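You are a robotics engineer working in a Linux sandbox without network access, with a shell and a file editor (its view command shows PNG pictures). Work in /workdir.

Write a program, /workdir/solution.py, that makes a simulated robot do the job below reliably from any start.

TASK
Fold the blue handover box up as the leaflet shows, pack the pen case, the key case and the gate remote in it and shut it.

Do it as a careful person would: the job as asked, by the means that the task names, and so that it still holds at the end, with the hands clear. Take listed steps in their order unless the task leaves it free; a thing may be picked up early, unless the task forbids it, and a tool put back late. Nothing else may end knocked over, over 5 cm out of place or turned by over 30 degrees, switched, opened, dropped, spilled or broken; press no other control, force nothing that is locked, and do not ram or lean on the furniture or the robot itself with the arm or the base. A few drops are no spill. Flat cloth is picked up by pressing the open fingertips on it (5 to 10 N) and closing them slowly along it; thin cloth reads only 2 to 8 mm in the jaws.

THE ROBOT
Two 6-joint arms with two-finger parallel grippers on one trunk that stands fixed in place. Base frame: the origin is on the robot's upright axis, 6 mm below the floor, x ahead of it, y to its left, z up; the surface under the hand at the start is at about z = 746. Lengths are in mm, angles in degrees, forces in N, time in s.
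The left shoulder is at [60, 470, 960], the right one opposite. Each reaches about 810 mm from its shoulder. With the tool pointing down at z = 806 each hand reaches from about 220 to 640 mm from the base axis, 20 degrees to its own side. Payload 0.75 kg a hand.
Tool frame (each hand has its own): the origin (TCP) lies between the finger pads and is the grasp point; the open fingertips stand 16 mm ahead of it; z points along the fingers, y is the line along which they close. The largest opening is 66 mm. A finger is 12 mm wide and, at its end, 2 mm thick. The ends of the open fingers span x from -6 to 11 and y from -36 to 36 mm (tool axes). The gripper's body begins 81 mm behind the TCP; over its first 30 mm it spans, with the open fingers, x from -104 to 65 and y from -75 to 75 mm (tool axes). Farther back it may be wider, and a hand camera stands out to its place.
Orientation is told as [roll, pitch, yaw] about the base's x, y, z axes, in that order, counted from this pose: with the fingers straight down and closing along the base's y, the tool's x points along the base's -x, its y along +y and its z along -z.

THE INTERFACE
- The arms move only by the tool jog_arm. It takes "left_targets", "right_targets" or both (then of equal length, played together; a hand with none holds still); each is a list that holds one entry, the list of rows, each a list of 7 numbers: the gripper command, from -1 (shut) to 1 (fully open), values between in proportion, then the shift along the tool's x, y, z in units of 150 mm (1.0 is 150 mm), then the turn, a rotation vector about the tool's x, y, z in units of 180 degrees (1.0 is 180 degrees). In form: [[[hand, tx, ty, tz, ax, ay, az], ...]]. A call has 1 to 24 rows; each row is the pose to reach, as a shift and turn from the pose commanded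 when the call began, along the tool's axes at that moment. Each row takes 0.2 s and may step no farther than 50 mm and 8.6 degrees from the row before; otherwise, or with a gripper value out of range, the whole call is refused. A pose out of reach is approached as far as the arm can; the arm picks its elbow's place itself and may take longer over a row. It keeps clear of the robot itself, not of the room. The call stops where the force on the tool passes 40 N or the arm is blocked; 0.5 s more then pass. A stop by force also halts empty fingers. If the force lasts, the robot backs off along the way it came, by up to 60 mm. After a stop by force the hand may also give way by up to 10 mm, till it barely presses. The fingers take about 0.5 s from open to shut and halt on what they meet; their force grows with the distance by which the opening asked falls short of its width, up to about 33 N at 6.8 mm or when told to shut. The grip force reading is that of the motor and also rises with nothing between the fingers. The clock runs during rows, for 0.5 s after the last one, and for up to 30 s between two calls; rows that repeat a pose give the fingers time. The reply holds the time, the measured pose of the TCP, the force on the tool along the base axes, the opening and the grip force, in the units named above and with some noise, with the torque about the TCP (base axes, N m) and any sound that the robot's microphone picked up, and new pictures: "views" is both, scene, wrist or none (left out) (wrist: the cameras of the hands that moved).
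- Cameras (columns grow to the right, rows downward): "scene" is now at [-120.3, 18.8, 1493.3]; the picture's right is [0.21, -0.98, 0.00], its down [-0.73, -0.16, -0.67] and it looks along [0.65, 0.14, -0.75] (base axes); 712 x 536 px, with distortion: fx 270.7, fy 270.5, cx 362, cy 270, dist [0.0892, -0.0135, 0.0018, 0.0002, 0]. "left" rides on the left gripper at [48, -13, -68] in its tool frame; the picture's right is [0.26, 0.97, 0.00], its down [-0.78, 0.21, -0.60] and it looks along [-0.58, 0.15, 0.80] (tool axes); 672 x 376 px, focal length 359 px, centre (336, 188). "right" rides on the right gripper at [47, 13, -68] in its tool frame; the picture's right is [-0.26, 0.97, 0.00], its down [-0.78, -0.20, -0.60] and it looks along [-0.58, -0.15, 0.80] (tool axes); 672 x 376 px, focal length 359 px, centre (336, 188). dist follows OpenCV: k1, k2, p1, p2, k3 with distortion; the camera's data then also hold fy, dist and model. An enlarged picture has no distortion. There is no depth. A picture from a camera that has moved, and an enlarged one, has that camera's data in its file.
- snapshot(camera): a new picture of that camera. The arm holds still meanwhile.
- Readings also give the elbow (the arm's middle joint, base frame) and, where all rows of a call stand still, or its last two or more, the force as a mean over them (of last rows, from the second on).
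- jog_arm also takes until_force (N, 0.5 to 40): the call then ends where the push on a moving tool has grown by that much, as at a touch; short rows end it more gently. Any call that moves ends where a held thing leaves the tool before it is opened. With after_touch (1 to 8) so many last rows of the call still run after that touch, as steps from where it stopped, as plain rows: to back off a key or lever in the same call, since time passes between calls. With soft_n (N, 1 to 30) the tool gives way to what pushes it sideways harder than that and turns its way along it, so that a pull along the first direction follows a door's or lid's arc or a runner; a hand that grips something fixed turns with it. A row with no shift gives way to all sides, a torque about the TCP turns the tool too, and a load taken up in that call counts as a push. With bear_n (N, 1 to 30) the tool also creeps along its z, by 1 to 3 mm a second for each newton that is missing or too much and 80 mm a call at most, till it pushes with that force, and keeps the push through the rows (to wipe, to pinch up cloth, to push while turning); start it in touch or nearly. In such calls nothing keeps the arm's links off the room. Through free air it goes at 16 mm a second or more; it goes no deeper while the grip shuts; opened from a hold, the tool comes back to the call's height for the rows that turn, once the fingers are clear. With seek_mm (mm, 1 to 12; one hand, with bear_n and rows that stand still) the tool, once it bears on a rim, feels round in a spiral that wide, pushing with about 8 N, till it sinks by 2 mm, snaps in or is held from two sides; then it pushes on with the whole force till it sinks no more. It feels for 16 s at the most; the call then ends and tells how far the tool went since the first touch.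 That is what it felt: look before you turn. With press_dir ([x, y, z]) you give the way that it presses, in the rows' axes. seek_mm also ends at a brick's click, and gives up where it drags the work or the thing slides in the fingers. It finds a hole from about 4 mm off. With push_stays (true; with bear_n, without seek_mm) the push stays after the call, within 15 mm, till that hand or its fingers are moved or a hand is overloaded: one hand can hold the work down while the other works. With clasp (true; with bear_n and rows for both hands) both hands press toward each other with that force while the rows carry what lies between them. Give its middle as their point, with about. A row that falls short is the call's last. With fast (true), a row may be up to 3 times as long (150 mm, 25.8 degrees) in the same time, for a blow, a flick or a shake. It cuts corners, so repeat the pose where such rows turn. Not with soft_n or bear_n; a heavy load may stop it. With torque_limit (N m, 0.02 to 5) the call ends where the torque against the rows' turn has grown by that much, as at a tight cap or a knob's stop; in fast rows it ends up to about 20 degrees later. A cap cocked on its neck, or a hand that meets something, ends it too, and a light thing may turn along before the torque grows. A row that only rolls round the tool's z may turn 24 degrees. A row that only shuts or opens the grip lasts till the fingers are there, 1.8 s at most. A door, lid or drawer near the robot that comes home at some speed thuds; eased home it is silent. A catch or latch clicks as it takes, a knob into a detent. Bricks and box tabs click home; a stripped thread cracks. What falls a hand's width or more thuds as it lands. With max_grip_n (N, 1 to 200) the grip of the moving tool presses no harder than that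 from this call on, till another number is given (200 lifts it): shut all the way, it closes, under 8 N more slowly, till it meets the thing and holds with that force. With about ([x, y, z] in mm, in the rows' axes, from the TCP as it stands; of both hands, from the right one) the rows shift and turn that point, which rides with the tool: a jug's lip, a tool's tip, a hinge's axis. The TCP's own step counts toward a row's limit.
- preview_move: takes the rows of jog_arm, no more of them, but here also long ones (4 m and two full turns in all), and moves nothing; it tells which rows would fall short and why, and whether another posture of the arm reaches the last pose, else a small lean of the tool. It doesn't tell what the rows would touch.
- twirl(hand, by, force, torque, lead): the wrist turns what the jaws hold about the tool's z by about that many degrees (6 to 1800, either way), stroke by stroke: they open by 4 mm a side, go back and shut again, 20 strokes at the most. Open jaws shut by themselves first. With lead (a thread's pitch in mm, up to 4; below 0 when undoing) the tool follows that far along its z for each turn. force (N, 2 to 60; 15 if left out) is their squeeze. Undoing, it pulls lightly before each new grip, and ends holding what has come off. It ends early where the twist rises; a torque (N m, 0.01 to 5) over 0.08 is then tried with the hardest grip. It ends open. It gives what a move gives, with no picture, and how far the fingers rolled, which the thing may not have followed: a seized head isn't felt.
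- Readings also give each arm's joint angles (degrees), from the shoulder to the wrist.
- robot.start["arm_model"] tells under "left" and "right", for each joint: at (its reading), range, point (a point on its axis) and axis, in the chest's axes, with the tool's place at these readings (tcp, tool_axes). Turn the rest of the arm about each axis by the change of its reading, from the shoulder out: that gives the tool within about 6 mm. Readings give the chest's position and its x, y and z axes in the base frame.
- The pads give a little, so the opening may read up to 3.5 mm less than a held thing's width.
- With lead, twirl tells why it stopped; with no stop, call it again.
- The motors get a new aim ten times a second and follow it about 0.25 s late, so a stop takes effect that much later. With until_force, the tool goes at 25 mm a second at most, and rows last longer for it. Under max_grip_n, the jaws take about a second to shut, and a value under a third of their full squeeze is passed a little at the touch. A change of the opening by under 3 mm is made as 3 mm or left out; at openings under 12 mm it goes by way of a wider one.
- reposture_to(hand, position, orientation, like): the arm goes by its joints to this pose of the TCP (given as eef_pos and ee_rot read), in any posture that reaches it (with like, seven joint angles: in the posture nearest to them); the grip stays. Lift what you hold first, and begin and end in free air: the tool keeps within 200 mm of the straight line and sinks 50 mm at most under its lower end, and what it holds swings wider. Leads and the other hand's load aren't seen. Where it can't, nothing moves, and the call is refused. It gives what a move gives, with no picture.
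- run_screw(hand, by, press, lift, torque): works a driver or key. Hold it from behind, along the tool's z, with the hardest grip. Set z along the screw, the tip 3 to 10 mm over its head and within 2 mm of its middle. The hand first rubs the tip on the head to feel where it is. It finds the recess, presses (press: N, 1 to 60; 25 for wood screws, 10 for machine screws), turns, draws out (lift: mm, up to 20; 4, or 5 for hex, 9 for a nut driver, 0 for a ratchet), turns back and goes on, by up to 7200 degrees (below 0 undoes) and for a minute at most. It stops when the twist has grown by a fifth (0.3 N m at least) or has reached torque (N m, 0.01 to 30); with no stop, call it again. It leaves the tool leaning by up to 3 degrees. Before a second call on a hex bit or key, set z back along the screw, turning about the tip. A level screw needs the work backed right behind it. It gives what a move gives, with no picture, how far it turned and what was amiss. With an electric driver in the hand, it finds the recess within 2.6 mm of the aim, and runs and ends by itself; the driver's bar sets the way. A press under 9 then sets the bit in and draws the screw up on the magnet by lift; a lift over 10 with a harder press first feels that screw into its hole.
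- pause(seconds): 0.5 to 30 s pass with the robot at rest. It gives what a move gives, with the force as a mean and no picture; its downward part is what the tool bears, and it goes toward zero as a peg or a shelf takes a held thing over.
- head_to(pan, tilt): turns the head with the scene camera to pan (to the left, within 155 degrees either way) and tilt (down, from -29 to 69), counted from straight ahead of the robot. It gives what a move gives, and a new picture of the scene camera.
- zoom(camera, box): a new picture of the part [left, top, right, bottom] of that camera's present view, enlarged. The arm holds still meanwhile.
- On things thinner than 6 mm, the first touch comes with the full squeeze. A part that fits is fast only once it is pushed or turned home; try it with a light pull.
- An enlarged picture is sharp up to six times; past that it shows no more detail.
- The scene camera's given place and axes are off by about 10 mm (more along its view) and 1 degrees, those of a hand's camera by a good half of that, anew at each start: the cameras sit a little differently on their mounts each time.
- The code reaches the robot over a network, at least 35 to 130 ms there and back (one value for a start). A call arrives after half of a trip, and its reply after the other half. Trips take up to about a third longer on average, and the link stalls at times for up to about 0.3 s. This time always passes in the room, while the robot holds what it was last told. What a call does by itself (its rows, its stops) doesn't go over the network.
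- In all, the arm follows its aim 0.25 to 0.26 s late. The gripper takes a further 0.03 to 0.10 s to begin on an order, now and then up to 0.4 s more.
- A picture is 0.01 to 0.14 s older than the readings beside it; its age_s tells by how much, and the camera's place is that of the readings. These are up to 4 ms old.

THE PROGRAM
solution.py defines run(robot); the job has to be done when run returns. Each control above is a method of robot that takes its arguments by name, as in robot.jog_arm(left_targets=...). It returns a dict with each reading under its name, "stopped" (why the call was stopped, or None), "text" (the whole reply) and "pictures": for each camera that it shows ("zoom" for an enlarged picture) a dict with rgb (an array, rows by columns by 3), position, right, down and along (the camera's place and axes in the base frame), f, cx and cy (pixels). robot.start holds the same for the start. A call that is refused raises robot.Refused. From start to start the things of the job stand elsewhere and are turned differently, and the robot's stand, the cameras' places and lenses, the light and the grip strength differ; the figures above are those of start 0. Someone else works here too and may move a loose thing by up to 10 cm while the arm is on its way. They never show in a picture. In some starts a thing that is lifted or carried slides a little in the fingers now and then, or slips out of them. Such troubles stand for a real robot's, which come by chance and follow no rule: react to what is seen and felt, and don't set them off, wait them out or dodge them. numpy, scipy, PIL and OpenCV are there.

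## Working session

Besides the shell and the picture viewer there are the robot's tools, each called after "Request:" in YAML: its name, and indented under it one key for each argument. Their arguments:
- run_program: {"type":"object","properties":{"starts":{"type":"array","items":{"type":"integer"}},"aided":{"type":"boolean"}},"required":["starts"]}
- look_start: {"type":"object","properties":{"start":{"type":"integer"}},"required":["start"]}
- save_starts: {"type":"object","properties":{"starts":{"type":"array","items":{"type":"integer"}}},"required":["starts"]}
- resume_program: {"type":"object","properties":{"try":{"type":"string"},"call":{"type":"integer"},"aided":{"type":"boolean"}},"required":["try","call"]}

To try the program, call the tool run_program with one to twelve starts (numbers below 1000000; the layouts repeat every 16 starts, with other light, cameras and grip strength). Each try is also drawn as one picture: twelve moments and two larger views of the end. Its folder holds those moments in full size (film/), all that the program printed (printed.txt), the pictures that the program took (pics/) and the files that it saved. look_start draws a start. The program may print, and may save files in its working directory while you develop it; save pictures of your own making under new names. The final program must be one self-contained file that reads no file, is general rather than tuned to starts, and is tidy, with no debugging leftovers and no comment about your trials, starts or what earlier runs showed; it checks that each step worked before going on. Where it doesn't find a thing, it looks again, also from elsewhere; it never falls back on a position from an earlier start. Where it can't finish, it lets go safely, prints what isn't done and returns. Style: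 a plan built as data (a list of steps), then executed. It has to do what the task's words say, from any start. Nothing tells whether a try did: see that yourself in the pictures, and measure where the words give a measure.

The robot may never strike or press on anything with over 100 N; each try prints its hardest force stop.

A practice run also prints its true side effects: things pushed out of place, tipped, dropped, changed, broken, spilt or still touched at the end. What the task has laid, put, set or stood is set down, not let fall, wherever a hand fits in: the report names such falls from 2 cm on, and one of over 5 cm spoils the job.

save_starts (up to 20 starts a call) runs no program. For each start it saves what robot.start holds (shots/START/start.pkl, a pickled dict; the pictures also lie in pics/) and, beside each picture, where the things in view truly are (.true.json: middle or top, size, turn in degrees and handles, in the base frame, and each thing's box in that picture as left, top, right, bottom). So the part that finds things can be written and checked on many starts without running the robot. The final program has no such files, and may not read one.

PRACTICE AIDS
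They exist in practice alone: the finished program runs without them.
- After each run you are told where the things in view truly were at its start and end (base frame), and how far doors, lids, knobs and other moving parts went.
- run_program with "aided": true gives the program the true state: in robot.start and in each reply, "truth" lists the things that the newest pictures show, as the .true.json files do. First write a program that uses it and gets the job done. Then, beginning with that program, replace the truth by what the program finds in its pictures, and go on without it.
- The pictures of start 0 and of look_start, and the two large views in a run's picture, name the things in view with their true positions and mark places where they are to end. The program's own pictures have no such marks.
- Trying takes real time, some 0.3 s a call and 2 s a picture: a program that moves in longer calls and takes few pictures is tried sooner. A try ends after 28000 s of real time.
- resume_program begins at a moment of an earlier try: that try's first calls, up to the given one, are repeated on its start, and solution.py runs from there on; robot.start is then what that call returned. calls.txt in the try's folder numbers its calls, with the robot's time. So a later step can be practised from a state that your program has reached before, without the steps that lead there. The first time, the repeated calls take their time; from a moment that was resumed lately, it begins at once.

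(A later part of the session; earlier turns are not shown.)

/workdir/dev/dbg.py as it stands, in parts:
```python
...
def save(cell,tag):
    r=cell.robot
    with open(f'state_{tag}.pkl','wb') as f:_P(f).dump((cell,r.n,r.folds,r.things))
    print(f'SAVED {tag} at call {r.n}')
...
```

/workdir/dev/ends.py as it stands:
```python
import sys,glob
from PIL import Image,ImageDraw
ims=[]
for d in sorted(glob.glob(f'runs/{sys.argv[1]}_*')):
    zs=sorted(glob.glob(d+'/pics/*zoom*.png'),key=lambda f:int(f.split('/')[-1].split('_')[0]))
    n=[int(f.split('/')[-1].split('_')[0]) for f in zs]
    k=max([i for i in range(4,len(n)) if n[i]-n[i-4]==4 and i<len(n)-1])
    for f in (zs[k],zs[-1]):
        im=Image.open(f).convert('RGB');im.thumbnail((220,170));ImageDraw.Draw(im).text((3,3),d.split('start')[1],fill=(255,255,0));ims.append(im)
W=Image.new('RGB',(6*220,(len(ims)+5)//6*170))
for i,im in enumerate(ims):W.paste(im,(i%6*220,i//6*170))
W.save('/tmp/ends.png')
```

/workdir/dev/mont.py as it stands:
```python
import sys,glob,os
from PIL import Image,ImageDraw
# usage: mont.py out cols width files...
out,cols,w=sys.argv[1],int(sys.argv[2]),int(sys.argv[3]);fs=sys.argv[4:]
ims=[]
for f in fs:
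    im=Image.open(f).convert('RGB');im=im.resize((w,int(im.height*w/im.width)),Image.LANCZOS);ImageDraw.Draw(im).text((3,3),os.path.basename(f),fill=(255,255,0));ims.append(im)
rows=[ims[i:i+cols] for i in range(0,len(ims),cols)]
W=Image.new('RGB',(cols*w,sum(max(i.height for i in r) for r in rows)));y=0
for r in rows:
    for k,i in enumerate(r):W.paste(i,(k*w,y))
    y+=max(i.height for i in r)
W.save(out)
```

```bash
cd /workdir && sed -i 's/k=max(\[i for i in range(4,len(n)) if n\[i\]-n\[i-4\]==4 and i<len(n)-1\])/k=max([i for i in range(4,len(n)) if n[i]-n[i-4]==4 and i<len(n)-1] or [len(n)-2])/' dev/ends.py && python3 dev/ends.py 114; cat runs/114_start242/printed.txt; cat runs/114_start246/printed.txt; ls runs/114_start242/pics/*.png | tail -50 | xargs -n1 basename | tr '\n' ' '
```

```text
While trying to roll the inner wall over into its slots: the right hand missed the card
While letting go: the right arm was stopped
While trying to roll the inner wall over into its slots: the front wall has not locked
While trying to roll the inner wall over into its slots: the front wall has not locked
While trying to roll the inner wall over into its slots: the front wall has not locked
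While trying to roll the inner wall over into its slots: the front wall has not locked
While trying to roll the inner wall over into its slots: the front wall has not locked
While trying to roll the inner wall over into its slots: the front wall has not locked
While trying to roll the inner wall over into its slots: the front wall has not locked
Not done: roll the inner wall over into its slots; square the left back ear; square the right back ear; raise the back wall; fold in the lid's left wing; crease the left wing well; fold in the lid's right wing; crease the right wing well; fold in the lid's flap; pack the pen case; pack the key case; pack the gate remote; draw nearer and pack what lay too far off; see that all three lie in the box; shut the lid
While trying to crease the front wall's top: the right arm was stopped
While trying to crease the left wing well: the right arm was stopped
While trying to crease the left wing well: the right hand cannot get at the box
While trying to crease the left wing well: the right hand cannot get at the box
While trying to crease the left wing well: the right hand cannot get at the box
While trying to crease the left wing well: the right hand cannot get at the box
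While trying to crease the left wing well: the right hand cannot get at the box
While trying to crease the left wing well: the right hand cannot get at the box
While trying to crease the left wing well: the right hand cannot get at the box
Not done: crease the left wing well; fold in the lid's right wing; crease the right wing well; fold in the lid's flap; pack the pen case; pack the key case; pack the gate remote; draw nearer and pack what lay too far off; see that all three lie in the box; shut the lid
358_zoom.png 362_zoom.png 371_zoom.png 373_zoom.png 376_zoom.png 387_zoom.png 390_zoom.png 402_zoom.png 403_zoom.png 405_zoom.png 414_zoom.png 416_zoom.png 423_zoom.png 433_zoom.png 434_zoom.png 436_zoom.png 443_zoom.png 444_zoom.png 447_zoom.png 454_zoom.png 466_zoom.png 467_zoom.png 475_zoom.png 477_zoom.png 481_zoom.png 496_zoom.png 497_zoom.png 534_zoom.png 536_zoom.png 540_zoom.png 601_zoom.png 603_zoom.png 608_zoom.png 670_zoom.png 673_zoom.png 678_zoom.png 741_zoom.png 743_zoom.png 751_zoom.png 814_zoom.png 816_zoom.png 826_zoom.png 828_zoom.png 836_zoom.png 896_zoom.png 898_zoom.png 903_zoom.png 971_zoom.png 973_zoom.png 980_zoom.png 
```

View /tmp/ends.png

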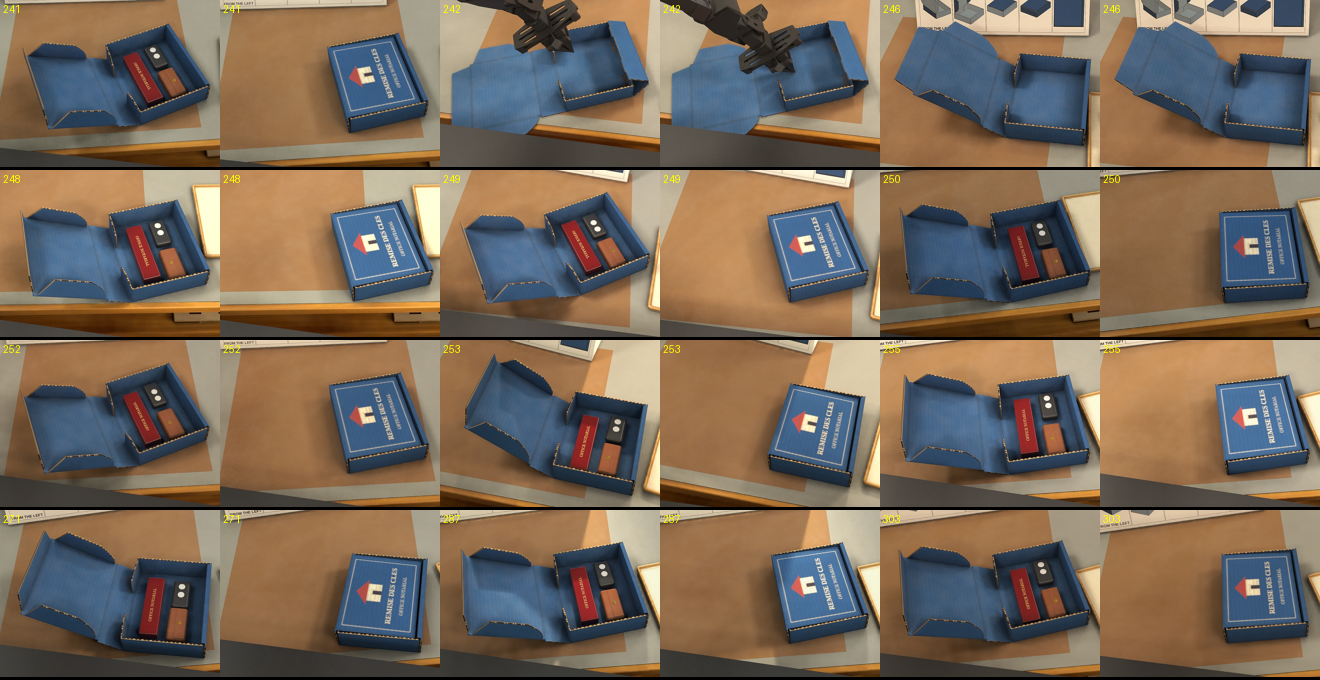

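```bash
cd /workdir && P=runs/114_start242/pics; python3 dev/mont.py /tmp/m.png 4 400 $P/443_zoom.png $P/454_zoom.png $P/466_zoom.png $P/475_zoom.png $P/477_zoom.png $P/481_zoom.png $P/496_zoom.png $P/497_zoom.png $P/534_zoom.png $P/536_zoom.png $P/540_zoom.png $P/601_zoom.png $P/608_zoom.png $P/670_zoom.png $P/814_zoom.png $P/980_zoom.png; sed -n 1,5p runs/114_start242/calls.txt; wc -l src/*
```

```text
1 1.1 s jog_arm
2 2.0 s reposture_to
3 6.3 s jog_arm
4 7.4 s jog_arm
5 8.3 s reposture_to
   132 src/a_geom.py
   334 src/b_arm.py
   152 src/c_box.py
   284 src/d_vision.py
   264 src/e_cell.py
   283 src/f_stroke.py
   461 src/g_fold.py
   316 src/h_pack.py
    76 src/i_run.py
  2302 total
```

View /tmp/m.png

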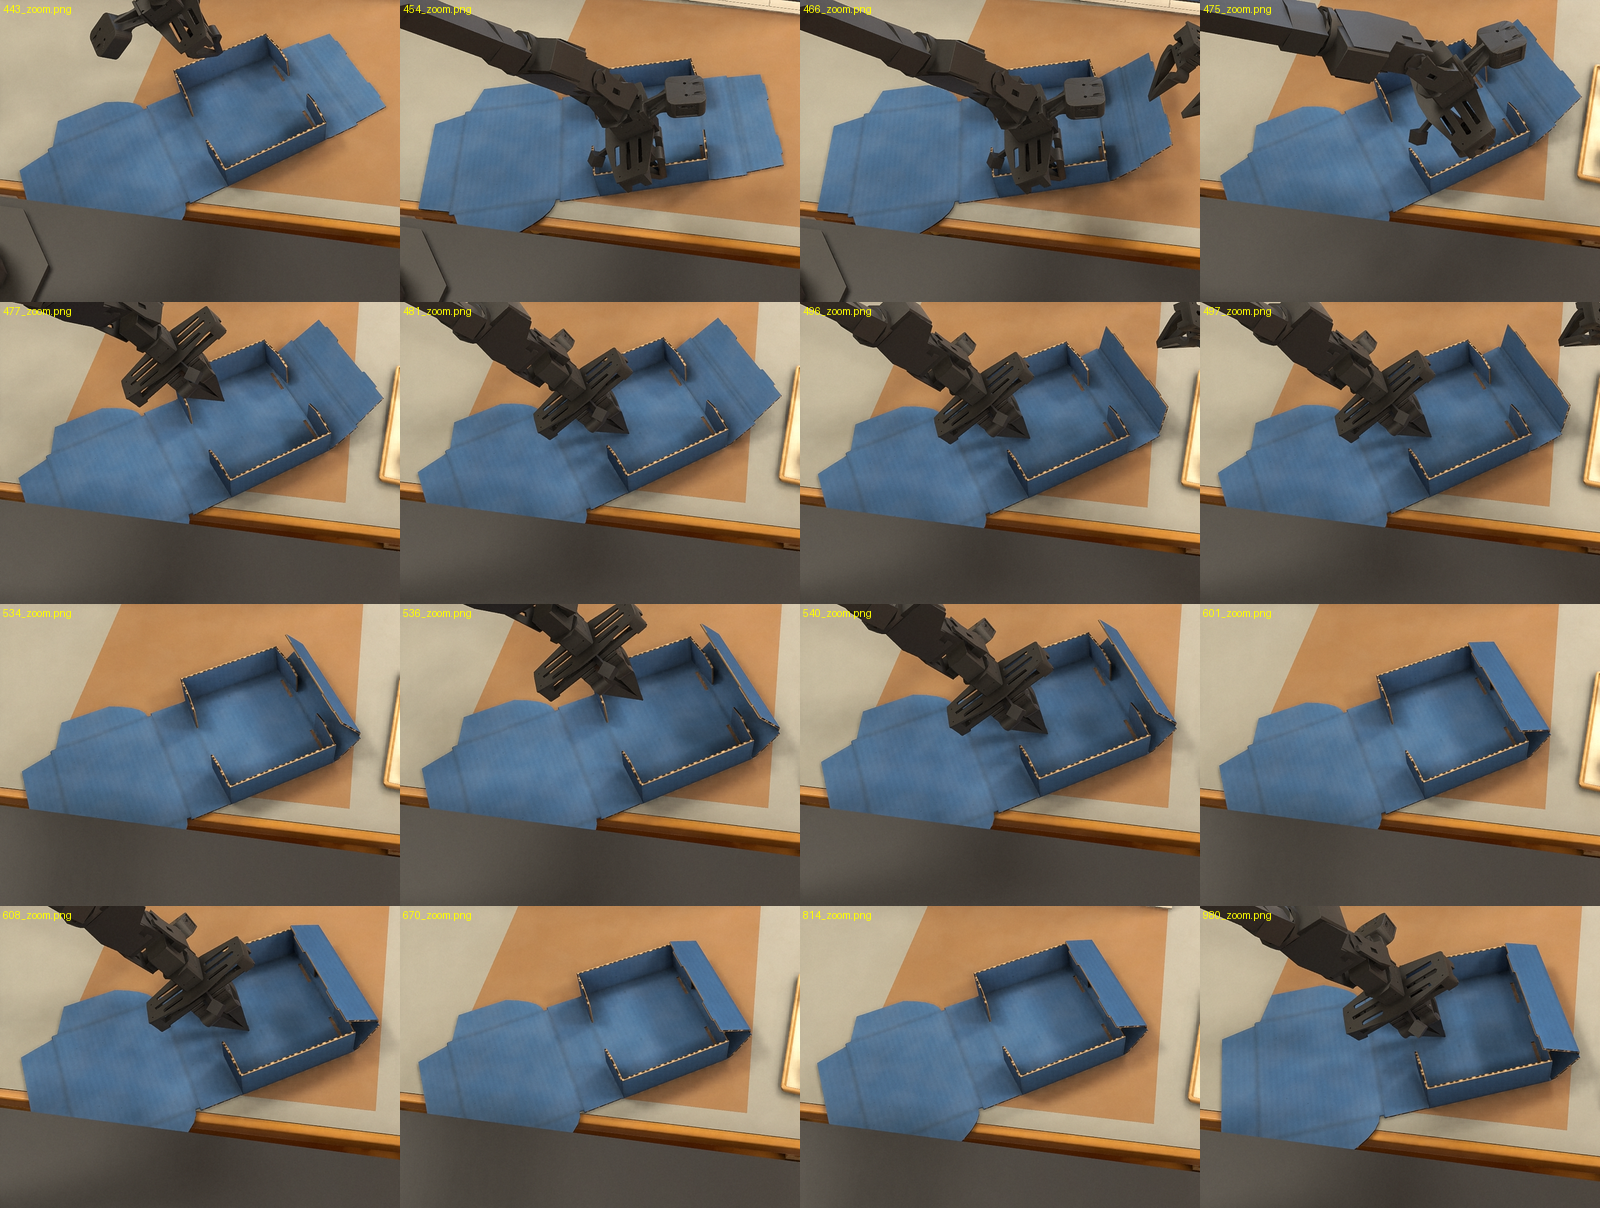

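```bash
cd /workdir && cat src/g_fold.py
```

```text
# ---------------------------------------------------------------- folding

PINCH_X = 5.0


def set_down(arm, stance, x, height, roll, opening):
    """Lower the inner fingertip onto the card and press it. Returns the stance at the height felt."""
    arm.follow(stance.path((x, height, roll, opening), (x, 8, roll, opening), spacing=6) + stance.path(
        *[(x, z, roll, opening) for z in (8, 4, 2, 0)], (x, 0, roll, opening, 18)))
    note(CELL[0], f'pressed {stance.roll(arm):.1f}', arm, stance.inner)  #DEV
    if stance.tip(arm)[2] > 9:
        raise Trouble("a finger came down on raised card")
    return stance.moved(shift(Z * np.clip(stance.tip(arm)[2], -4, 4)))


def pinch(arm, stance, dip, wide, span, squeeze, roll, turn):
    """Press the floor with one finger, pinch the side's edge with the other and roll it up."""
    x, lean, press = PINCH_X, dip, min(28, 12 + squeeze)
    for _ in range(2 if dip else 1):
        arm.follow(stance.path(*[(x, 0, lean, wide, press)] * 3))
        lean += np.clip(dip - stance.roll(arm), -1.2, 2)
    closing = stance.path((x, 0, lean, wide, press), (x, 0, lean, span + x, press))
    for goal in closing:
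        goal.opening = span - 3.5
    arm.follow(closing, max_grip_n=squeeze)
    note(CELL[0], f'pinched {stance.roll(arm):.1f}', arm, stance.inner)  #DEV
    rolling = stance.path((x, 0, lean, arm.opening, press, 3), (x, 0, roll, arm.opening, press - roll / 6, 3))
    for goal in rolling:
        goal.opening = arm.grip
    arm.follow(rolling, turn=turn)


def pinch_up(arm, stance, dip, wide, span, squeeze, roll, turn, wait):
    """Roll a side up by its edge and give its crease time. Returns whether the pinch held."""
    x = PINCH_X
    if roll < 20:
        # A first small lift leaves the edge clear of the table, where the pad gets a better hold on it.
        pinch(arm, stance, dip, wide, span, squeeze, 0, turn)
        arm.follow(stance.path((x, 0, 0, arm.opening, 20), (x, 0, 0, wide, 20)))
    pinch(arm, stance, dip, wide, span, squeeze, roll, turn)
    held = arm.reply[arm.side + "_finger_force"] > 2
    arm.hold(wait if held else 0.5)
    note(CELL[0], f'held {stance.roll(arm):.1f}', arm, stance.inner)  #DEV
    arm.ease(0.7, 0.45)
    arm.follow(stance.path((x, 0, roll, arm.opening, 8), (x, 0, roll - 9, wide, 2), (x, 3, 0, wide), (x, 8, 0, wide)))
    return held


def crease_over(arm, stance, wide):
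    """Press the floor with one finger, shut the jaws on the raised side and bend it past upright."""
    x = PINCH_X
    arm.follow(stance.path((x, 0, 0, wide, 15), (x, 0, 0, 0, 15)), max_grip_n=200)
    note(CELL[0], 'shut', arm, stance.inner)  #DEV
    if arm.opening < 5:
        arm.follow(stance.path((x, 0, 0, 0, 15), (x, 0, 32, 0, 10)), turn=2.5)
        arm.hold(4)
        note(CELL[0], f'over {stance.roll(arm):.1f}', arm, stance.inner)  #DEV
        arm.follow(stance.path((x, 0, 32, 0, 10), (x, 0, 0, x, 3)))
    arm.follow(stance.path((x, 0, 0, x, 3), (x, 0, -3, x + 18), (x + 4, 12, -3, x + 26)))
    arm.move(shift(Z * 55) @ arm.target, pace=12)


# Lean and squeeze of the hand, tried in turn when the pinch pops off the card's edge: for a raised side, and for a flat one.
PINCHES = [(0, 17), (0, 21), (0, 14)], [(0, 11), (0, 17), (-8, 14), (0, 8), (8, 14)]


def pinch_stroke(cell, name, dip, wide, pitch):
    keys = [(PINCH_X, 8, dip, wide)] + [(PINCH_X, 0, roll, 40) for roll in (16, 32, 48)]
    stroke = Stroke(cell, cell.left, [cell.box.crease(name)], keys, (pitch, *{0, 8, -8} - {pitch}), radii=(390, 490))
    stroke.bias *= 25
    return stroke


def order_sides(cell):
    """Begin with the side that is easier to get at; once it stands, the box can be moved by it."""
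    cell.look()
    cell.sides.sort(key=lambda name: pinch_stroke(cell, name, 0, OPEN, 0).strains(cell.box.T[None]).min() + name[1] / 2)


def side_angle(cell, name):
    """The robot's plate may hide a low side, so it is sought no higher than its lifts so far can have brought it."""
    highest = min(99, 25 * cell.lifts[name])
    cell.look({name: (-3, highest)} if highest else {})
    return max(0.0, cell.box.folds[name])


def raise_side(cell, number):
    """Work a side up in stages, since the card takes a set only by and by."""
    name, arm, held, high_rolls = cell.sides[number], cell.left, False, 0
    pinches = [list(choices) for choices in PINCHES]
    for _ in range(25):
        rest = side_angle(cell, name)
        if rest > 58:
            return
        span, flat = SIDE_H * (cos(rest) - 0.09 * sin(rest)), bool(rest < 6)
        pitch, squeeze = pinches[flat][0]
        dip, wide = -125 / span * flat, min(OPEN, span + (13 if rest < 32 else 19))
        stroke = pinch_stroke(cell, name, dip, wide, pitch)
        place_for(cell, left_hold(cell), stroke)
        stance = set_down(arm, stroke.begin(), *stroke.keys[0])
        cell.lifts[name] += 1
        if rest >= (32 if high_rolls > 1 else 45):
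            crease_over(arm, stance, wide)
            continue
        stage = (47, 3, 6) if rest > 7 else (25, 1.5, 5) if held else (16, 1, 8)
        held = pinch_up(arm, stance, dip, wide, span, squeeze, *stage)
        high_rolls += rest > 7 and (held or rest > 25)
        if not held:
            pinches[flat].append(pinches[flat].pop(0))
    raise Trouble("the side does not stay up")


def overbend_side(cell, number):
    """Grip a raised side and bend it far over the floor, so that it will rest nearly upright."""
    name, arm = cell.sides[number], cell.left
    rest = cell.angle(name, 45, 99)
    keys = [astride(rest, 70, 36), astride(rest, 34, 36)]
    keys += [(*astride(angle, 34, 0), 0.18 * (angle - rest)) for angle in np.linspace(rest, 145, 7)]
    stroke = Stroke(cell, arm, [cell.box.crease(name)], keys)
    place_for(cell, left_hold(cell), stroke)
    stance = stroke.begin()
    arm.follow(stance.path(*keys[:2], spacing=6))
    arm.settle(1)
    clamp(arm)
    arm.follow(stance.path(*keys[2:]))
    arm.hold(10)
    note(cell, f'overbent {stance.roll(arm):.1f}', arm, stance.inner)  #DEV
    arm.follow(stance.path(*keys[:3:-1], astride(88, 34, 0), spacing=6))
    arm.jaws(30, 3)
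    arm.withdraw(45)
    cell.box = cell.box.folded({("front ear", name[1]): -8.0, ("back ear", name[1]): -8.0})
    if cell.angle(name, 45, 99) < 79:
        raise Trouble("the side leans out")


def ear_stroke(cell, name, most):
    """Stroke with one finger standing on the floor, while the other one closes and turns toward it and takes the ear along."""
    box, arm = Box(np.eye(4), cell.box.folds), cell.left
    rest, card, others = box.folds[name], box.raised_points(), box.raised_points(carried_by(name))
    hinge = vec(name[1] * SIDE_X, PANELS[name][1][1], CARD / 2)
    along, inward = -Y * np.sign(hinge[1]), -X * name[1]
    sense = np.cross(inward, along)[2]

    def frame(end, radius):
        return pose(spin(Z * heading(inward)), hinge + radius * (inward * sin(end) - along * cos(end)))

    def merit(plan):
        start, end, radius = plan
        stances = [Pivot(frame(end, radius), inner=inner) for inner in (1, -1)]
        room = min(7, *[arm.clearance(card, stance.pose(0, 0, sense * start, OPEN), OPEN) for stance in stances])
        room += min(0, arm.clearance(others, stances[0].pose(0, 0, sense * end, 3), 3)) / 8
        return min(end, rest + 95) + 12 * room + 0.3 * radius

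    def sound(plan):
        """Whether the moving finger meets the ear, and the standing one keeps out of the floor's slots."""
        start, end, radius = plan
        return 17 < radius * cos(end - rest) + OPEN * sin(start - rest) < 44 and abs(frame(end, radius)[1, 3] - SLOTS[0][:, 1].mean()) > 10

    plans = list(filter(sound, itertools.product(rest + np.arange(0, 30, 7), range(most, 69, -10), (40, 45, 50))))
    if not plans:
        raise Trouble("no finger can get behind the ear")
    start, end, radius = max(plans, key=merit)
    print('  ear plan', round(start), end, radius, round(arm.clearance(card, Pivot(frame(end, radius)).pose(0, 0, sense * start, OPEN), OPEN), 1))  #DEV
    keys = [(0, 62, sense * start, OPEN), *np.linspace((0, 0, sense * start, OPEN, 18), (0, 0, sense * end, 3, 18), 5)]
    return Stroke(cell, arm, [frame(end, radius)], keys, radii=(330, 520), kind=Pivot)


def sweep_ear(stroke):
    arm, keys = stroke.arm, stroke.keys
    stance = set_down(arm, stroke.begin(), *keys[0])
    arm.follow(stance.path(*keys[1:], spacing=4), max_grip_n=200)
    arm.hold(8)
    note(CELL[0], 'swept', arm, stance.inner)  #DEV
    arm.follow(stance.path(*[(*key[:4], 8) for key in keys[:1:-1]], spacing=5), turn=6)
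    arm.move(shift(Z * 65) @ arm.target, pace=12)


def turn_ear_in(cell, name, least, most):
    for count in range(6):
        cell.look({("side", name[1]): (60, 99), name: (-15, 120)})
        if cell.box.folds[name] > least - max(0, count - 2):
            return
        stroke = ear_stroke(cell, name, most)
        place_for(cell, left_hold(cell), stroke)
        sweep_ear(stroke)
    raise Trouble("the ear does not stay in")


def straighten_side(cell, s):
    cell.look({("side", s): (60, 99)})
    place_for(cell, left_hold(cell), side_grip(cell, s))
    Hold(side_grip(cell, s)).release()
    cell.look({("side", s): (60, 99)})


def beneath(angle, reach):
    """Key with the lower finger of the open, leaning hand under a panel that stands at this angle."""
    return -reach * cos(angle) + OPEN * cos(45), max(6, reach * sin(angle)) + OPEN * sin(45), -45, OPEN


def sweep_up(cell, arm, name, along, length, end, grip, lift):
    """One hand lifts the box, so that the other gets a finger under this panel and can swing it up."""
    reach = length - 22
    keys = [beneath(0, length + 13), beneath(0, reach + 4), beneath(1000 / reach, reach)]
    keys += [beneath(angle, reach) for angle in range(20, end + 1, 10)]
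    stroke = Stroke(cell, arm, [cell.box.crease(name, along)], keys, (0, 10, -10, 20, -20))
    hold = hold_for(cell, grip, stroke)
    stance = stroke.begin()
    hold.lift(*lift)
    arm.follow(stance.path(*keys[:3]))
    hold.press(-8 * Z)
    note(cell, 'under', arm, -stance.inner)  #DEV
    arm.follow(stance.path(*keys[2:], spacing=length / 38))
    arm.hold(8)
    note(cell, 'up', arm, -stance.inner)  #DEV
    arm.follow(stance.path(*keys[:4:-1], beneath(35, length + 22), spacing=length / 25))
    hold.press(0 * Z)


def raise_front(cell):
    for _ in range(4):
        if cell.angle("front", -3, 75) > 22:
            return
        sweep_up(cell, cell.right, "front", -55, 110, 70, left_hold(cell), (30, 0))
    raise Trouble("the front wall does not stay up")


def tucking(angle, roll, press):
    """Key with one finger outside the front wall and the other on the inner wall, which is bent down by this angle."""
    x, z = vec(3, 53) + 39 * vec(cos(angle), -sin(angle)) + CARD / 2 * vec(sin(angle), cos(angle))
    return x, z, roll, (x + 3) / cos(roll), press, 0


# The jaws bend the two creases of the wall's top, each in turn, against the floor.
BENDING = [(-62, 50, -45, 35), (-52, 33, -45, 18), *[(-55, 26, -38, 0)] * 4, *[(-58, 9, -22, 0)] * 4, (-48, 26, -30, 20),
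           *[(-42, 22, -35, 14)] * 3, *[(-44, 18, -35, 0)] * 4, (-47, 6, -18, 0, 3), (-47, 1, -5, 0, 6), (-47, 1, 16, 0, 7, 3),
           (-47, 1, 22, 0, 8, 11)]
UNBENDING = [(-47, 1, 16, 0, 7), (-45, 3, -15, 8), (-42, 20, -20, 22), (-50, 80, -25, 36), (-95, 85, -35, 10)]
# One finger pushes the front wall upright, while the other takes the inner wall over and down.
ROLLING = [(-90, 46, -35, 10, 0, 0), (-66, 46, -35, 20, 0, 0), (-50, 56, -35, 40, 1, 2.5), (-32, 62, -38, 55, 2, 3),
           (-6, 63, -42, 62, 3, 3.5), (5, 64, -43, 42, 2, 4), (20, 70, -43, 46, 1, 4), (29, 70, -42, 50, 1, 4),
           (35, 69, -42, 54, 2, 4), (39, 52, -28, 50, 10, 1), tucking(20, -20, 10), tucking(35, -15, 9),
           tucking(55, -8, 7), tucking(75, -3, 5), tucking(88, 0, 4)]
# An inner wall that hangs over already must not be pressed before the front wall stands.
ROLLING_AGAIN = [ROLLING[4], ROLLING[6], (35, 66, -42, 48, 2, 4), (39, 45, -28, 45, 5, 3)] + ROLLING[10:]
FRONT_CREASES = {"front": (0, 99), "top": (30, 60), "inner": (-60, 135)}
LOCKED = dict.fromkeys([*FRONT_CREASES, *itertools.product(("side", "front ear"), (-1, 1))], 90)


def anchor_for(cell, stroke):
    """Place the box for a stroke of the right hand, and hold its floor down with the left."""
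    if cell.hold and not cell.hold.opening:
        if stroke.strains(cell.box.T[None]).min() < 1.5:
            return
        cell.hold.release()
        cell.look()
    anchor = floor_press(cell, -30)
    place_for(cell, left_hold(cell), anchor, stroke)
    Hold(anchor).press(-26 * Z - 5 * cell.box.T[:3, 1])
    cell.look()


def bend_top(cell):
    arm = cell.right
    for _ in range(3):
        cell.look(FRONT_CREASES)
        if cell.box.folds["top"] + cell.box.folds["inner"] > 35:
            return
        entry = (*astride(cell.box.folds["front"], 118, 45)[:2], -45, 45)
        frames = [cell.box.crease("front", along) for along in (-10, -40, -60)]
        stroke = Stroke(cell, arm, frames, [entry] + BENDING, (-25, -15, -33), twists=(0, 0.6))
        anchor_for(cell, stroke)
        stance = stroke.begin()
        arm.follow(stance.path(*stroke.keys, spacing=2.5), max_grip_n=200)
        arm.hold(9)
        note(cell, 'bent', arm, stance.inner)  #DEV
        arm.follow(stance.path(BENDING[-1], *UNBENDING, spacing=4))
    raise Trouble("the wall's top takes no crease")


def roll_over(arm, stance, keys):
    """Follow the keys one by one, and correct the push by how far the fingertip lags or runs ahead."""
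    extra = np.zeros(6)
    for last, key in zip(keys, keys[1:]):
        arm.follow(stance.path(last + extra, key + extra, spacing=2.5), max_grip_n=200)
        note(CELL[0], f'rolled {key[0] - 79:.0f},{key[1] + 1.5:.0f} x{extra[5]:.1f}', arm, stance.inner)  #DEV
        lag = (key[0] - stance.tip(arm)[0]) / arm.compliance(stance.frame[:3, 0])
        extra[5] = max(-1.5, extra[5] + np.clip(0.8 * lag, -1.5, 1.5))


def work_down(arm, stance):
    """Squeeze the doubled wall, and rock the jaws down it till they have dragged its tabs into the slots."""
    clamp(arm, 26)
    arm.hold(3)
    rocking = [about(arm.tip(), arm.tool[:3, 1], rock) @ arm.tool for rock in (0, 8, -8, 8, -8, 0)]
    rocking = [T for T in rocking if arm.margin(T) >= min(1, arm.margin(rocking[0]))]
    for count in range(7):
        press = min(20, 8 + 6 * count) if count < 3 or arm.opening < 10 else 10
        arm.follow([Goal(T, 0, -Z * press) for T in rocking])
        note(CELL[0], f'rocked {press}', arm)  #DEV
        if arm.clicks or stance.tip(arm)[2] < 3:
            break
    arm.unload()


def seat_tabs(arm, stance):
    """Get the tabs into their slots, with a fresh grip if need be, and press them home by the wall's top."""
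    for count in range(3):
        if count:
            arm.jaws(15, 3)
            arm.move(stance.pose(11, 18, 0, 15))
        work_down(arm, stance)
        if arm.clicks:
            break
    arm.jaws(26, 3)
    note(CELL[0], 'opened', arm)  #DEV
    arm.move(stance.pose(16.5, 64, 0, 26))
    arm.move(stance.pose(6, 62, 0, 0), 0)
    arm.settle(1)
    arm.follow(stance.path((6, 62, 0, 0), (6, 54, 0, 0), (6, 53.5, 0, 0, 24), spacing=2))
    arm.hold(4)
    note(CELL[0], 'top', arm)  #DEV
    arm.unload()
    arm.move(stance.pose(6, 70, 0, 0))


def front_is_locked(cell):
    """Whether the tabs were heard to click, and the wall is seen to stand by itself."""
    if not cell.right.clicks:
        return False
    cell.park(*cell.free_arms())
    view = cell.box_view({})
    box = track(view, cell.box.folded(LOCKED), {})
    leaning = [{"front": angle, "top": 55, "inner": 30} for angle in (20, 45, 70)]
    locked = Edges(view, box).agree(110) and not card_shows(view, box, leaning)
    looked(cell, view, box, FRONT_CREASES, locked)  #DEV
    if locked:
        cell.box = box
    return locked


def lock_front(cell):
    """The left hand holds the floor down, while the right rolls the inner wall over the front ears."""
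    if front_is_locked(cell):
        return
    cell.look(FRONT_CREASES)
    arm, folds = cell.right, cell.box.folds
    keys = ROLLING_AGAIN if folds["front"] > 35 and folds["top"] + folds["inner"] > 90 else ROLLING
    stroke = Stroke(cell, arm, [cell.box.crease("front", -20)], keys, (-25, -15, -35, -40), (1,), (1, 1.35, 0.65))
    anchor_for(cell, stroke)
    if folds["front"] > 82:
        stance = stroke.stances[stroke.easiest()].moved(cell.box.T)
        approach(cell, arm, stance.pose(24, 66, 0, 36), 36)
        arm.move(stance.pose(24, 16, 0, 36))
    else:
        stance, arm.clicks = stroke.begin(), 0
        roll_over(arm, stance, keys)
    seat_tabs(arm, stance)
    cell.park(arm)
    cell.hold.release()
    if not front_is_locked(cell):
        raise Trouble("the front wall has not locked")


def raise_back(cell):
    for _ in range(4):
        cell.look({"back": (-3, 75), "lid": (-6, 60)})
        if cell.box.folds["back"] > 30:
            return
        sweep_up(cell, cell.left, "back", 0, 242, 90, front_grip(cell), (26, 3))
    raise Trouble("the back wall does not stay up")


def turning_stroke(cell, name, along, reach, end, pitches, back):
    rest = cell.box.folds[name]
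    keys = [astride(rest, reach, 36)] + [astride(angle, reach, 0) for angle in np.linspace(rest, end, 10)]
    return Stroke(cell, cell.left, [cell.box.crease(name, along)], keys, pitches, back=back)


def turn_panel(stroke, reach, sprung):
    """Grip a panel, bend it about its crease, and let go of it at the angle to which it will spring back."""
    arm, stance = stroke.arm, stroke.begin()
    clamp(arm)
    arm.follow(stance.path(*stroke.keys[1:], spacing=5.1), turn=5.5)
    arm.hold(8)
    note(CELL[0], 'turned', arm)  #DEV
    arm.follow(stance.path(*[astride(angle, reach, 0) for angle in np.linspace(stroke.keys[-1][2] + 90, sprung, 13)], spacing=6), turn=6)
    arm.jaws(26, 3)
    arm.withdraw(-1.6 * stroke.back[2, 3])


def wing_angle(cell, s):
    cell.look({"back": (21, 66), "flap": (-27, 6), ("wing", s): (-6, 111)})
    return cell.box.folds["wing", s]


def fold_wing(cell, s):
    """Grip a wing by its end and bend it over the lid."""
    for _ in range(4):
        if wing_angle(cell, s) > 70:
            return
        stroke = turning_stroke(cell, ("wing", s), 250, 27, 148, (s * 72, s * 66, s * 77), 60)
        hold_for(cell, front_grip(cell), stroke)
        turn_panel(stroke, 27, 87)
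    raise Trouble("the wing does not stay in")


def nipping(angle, slack=0):
    """Key with one pad on the edge of a wing that is bent to this angle, and the other fingertip so far short of the lid."""
    roll = np.interp(angle, (132, 160), (55, 78))
    along, closing = vec(sin(roll), cos(roll)), vec(-cos(roll), sin(roll))
    tip = vec(np.interp(angle, (132, 160), (58, 53)), -CARD)
    opening = (WING_H * vec(-cos(angle), sin(angle)) - (0, CARD / 2) - tip) @ closing
    return np.append(tip - slack * closing - 8 * along - (0, 1.5), (roll, min(OPEN, opening + slack)))


def nip_wing(cell, s):
    """Squeeze a wing toward the lid, so that it will lean in a little and pass the box's side."""
    name, arm = ("wing", s), cell.left
    for end in (160, 163, 166):
        fold_wing(cell, s)
        # The open hand tips the wing in first, since an upright one would jam between the pads.
        tipping = nipping(115, 11)
        keys = [tipping - (88, 0, 0, 0), tipping] + [nipping(angle) for angle in np.linspace(115, end, 7)]
        stroke = Stroke(cell, arm, [cell.box.crease(name, 237)], keys, s * vec(132, 126, 120, 139), (-s,), back=25)
        hold_for(cell, front_grip(cell), stroke)
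        stance = stroke.begin()
        arm.follow(stance.path(*keys[:2], spacing=8))
        note(cell, 'tipped', arm)  #DEV
        arm.follow(stance.path(*keys[1:], spacing=12), max_grip_n=200)
        arm.hold(8)
        note(cell, 'nipped', arm)  #DEV
        arm.follow(stance.path(*keys[::-1], spacing=12))
        arm.withdraw(50)
        cell.hold.release()
        rest = wing_angle(cell, s)
        if rest > 90:
            return
    if rest < 86:
        raise Trouble("the wing leans out")


FLAP_REST = 63.0


def fold_flap(cell):
    """Bend the flap so far that it goes into the box, yet springs against the front wall and holds the lid shut."""
    end = 108.0
    for count in range(5):
        cell.look({"back": (21, 66), "flap": (-27, 105)})
        rest = cell.box.folds["flap"]
        if rest > FLAP_REST - 7:
            return
        end += min(15, FLAP_REST - rest) * (count > 0 and rest > 30)
        stroke = turning_stroke(cell, "flap", 0, 18, end, (0, 12, -12, 24, -24), 40)
        place_for(cell, front_grip(cell), stroke)
        cell.park(cell.right)
        turn_panel(stroke, 18, FLAP_REST)
    raise Trouble("the flap does not stay in")
```

```bash
cd /workdir && P=runs/114_start242/pics; python3 - <<'E'
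from PIL import Image
P='runs/114_start242/pics/'
fs=['497','534','601','670','814','971']
W=Image.new('RGB',(3*520,2*520))
for i,f in enumerate(fs):
    im=Image.open(P+f+'_zoom.png').convert('RGB');print(im.size)
    w,h=im.size
    im=im.crop((int(w*.52),int(h*.08),int(w*.52)+300,int(h*.08)+300)).resize((520,520),Image.LANCZOS)
    W.paste(im,(i%3*520,i//3*520))
W.save('/tmp/m.png')
E
ls runs/114_start242/film; sed -n 495,604p runs/114_start242/calls.txt | awk '{printf "%s:%s:%s ", $1,$2,$4}'
```

```text
(712, 539)
(712, 539)
(712, 539)
(712, 539)
(712, 539)
(712, 539)
00_0s.png
01_44s.png
02_112s.png
03_189s.png
04_304s.png
05_482s.png
06_754s.png
07_936s.png
08_1155s.png
09_1425s.png
10_1851s.png
11_2181s.png
495:1164.6:jog_arm 496:1166.1:jog_arm 497:1167.8:jog_arm 498:1170.1:jog_arm 499:1172.4:jog_arm 500:1173.9:jog_arm 501:1175.5:jog_arm 502:1177.7:jog_arm 503:1179.5:jog_arm 504:1180.9:jog_arm 505:1184.6:pause 506:1188.8:jog_arm 507:1190.7:jog_arm 508:1192.7:jog_arm 509:1194.5:jog_arm 510:1196.1:jog_arm 511:1199.8:pause 512:1204.0:jog_arm 513:1208.1:jog_arm 514:1209.9:jog_arm 515:1211.4:jog_arm 516:1213.3:jog_arm 517:1214.9:jog_arm 518:1218.5:pause 519:1222.8:jog_arm 520:1226.9:jog_arm 521:1228.8:jog_arm 522:1230.2:jog_arm 523:1233.0:jog_arm 524:1234.0:jog_arm 525:1235.0:jog_arm 526:1235.8:jog_arm 527:1236.7:jog_arm 528:1237.5:jog_arm 529:1242.0:jog_arm 530:1246.6:pause 531:1247.6:jog_arm 532:1249.5:jog_arm 533:1250.7:jog_arm 534:1255.9:jog_arm 535:1258.3:jog_arm 536:1259.3:jog_arm 537:1261.2:jog_arm 538:1263.8:jog_arm 539:1265.1:jog_arm 540:1266.7:jog_arm 541:1267.7:jog_arm 542:1268.5:reposture_to 543:1272.6:jog_arm 544:1272.7:zoom 545:1277.6:jog_arm 546:1277.8:zoom 547:1280.3:jog_arm 548:1282.4:jog_arm 549:1283.7:jog_arm 550:1283.8:zoom 551:1285.0:jog_arm 552:1285.8:reposture_to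 553:1289.7:jog_arm 554:1292.1:jog_arm 555:1293.9:jog_arm 556:1295.0:jog_arm 557:1295.8:jog_arm 558:1299.2:jog_arm 559:1301.2:jog_arm 560:1304.2:jog_arm 561:1305.6:jog_arm 562:1307.1:jog_arm 563:1308.8:jog_arm 564:1310.4:jog_arm 565:1312.1:jog_arm 566:1313.5:jog_arm 567:1317.2:pause 568:1321.4:jog_arm 569:1325.5:jog_arm 570:1327.3:jog_arm 571:1328.8:jog_arm 572:1330.5:jog_arm 573:1332.1:jog_arm 574:1335.7:pause 575:1340.0:jog_arm 576:1344.0:jog_arm 577:1348.0:jog_arm 578:1349.1:jog_arm 579:1351.1:jog_arm 580:1352.7:jog_arm 581:1354.4:jog_arm 582:1356.1:jog_arm 583:1359.7:pause 584:1363.8:jog_arm 585:1368.1:jog_arm 586:1372.1:jog_arm 587:1373.1:jog_arm 588:1375.4:jog_arm 589:1376.8:jog_arm 590:1379.8:jog_arm 591:1380.8:jog_arm 592:1381.7:jog_arm 593:1382.6:jog_arm 594:1383.4:jog_arm 595:1384.4:jog_arm 596:1388.8:jog_arm 597:1393.4:pause 598:1394.5:jog_arm 599:1396.3:jog_arm 600:1397.5:jog_arm 601:1403.4:jog_arm 602:1406.0:jog_arm 603:1407.0:jog_arm 604:1408.9:jog_arm 
```

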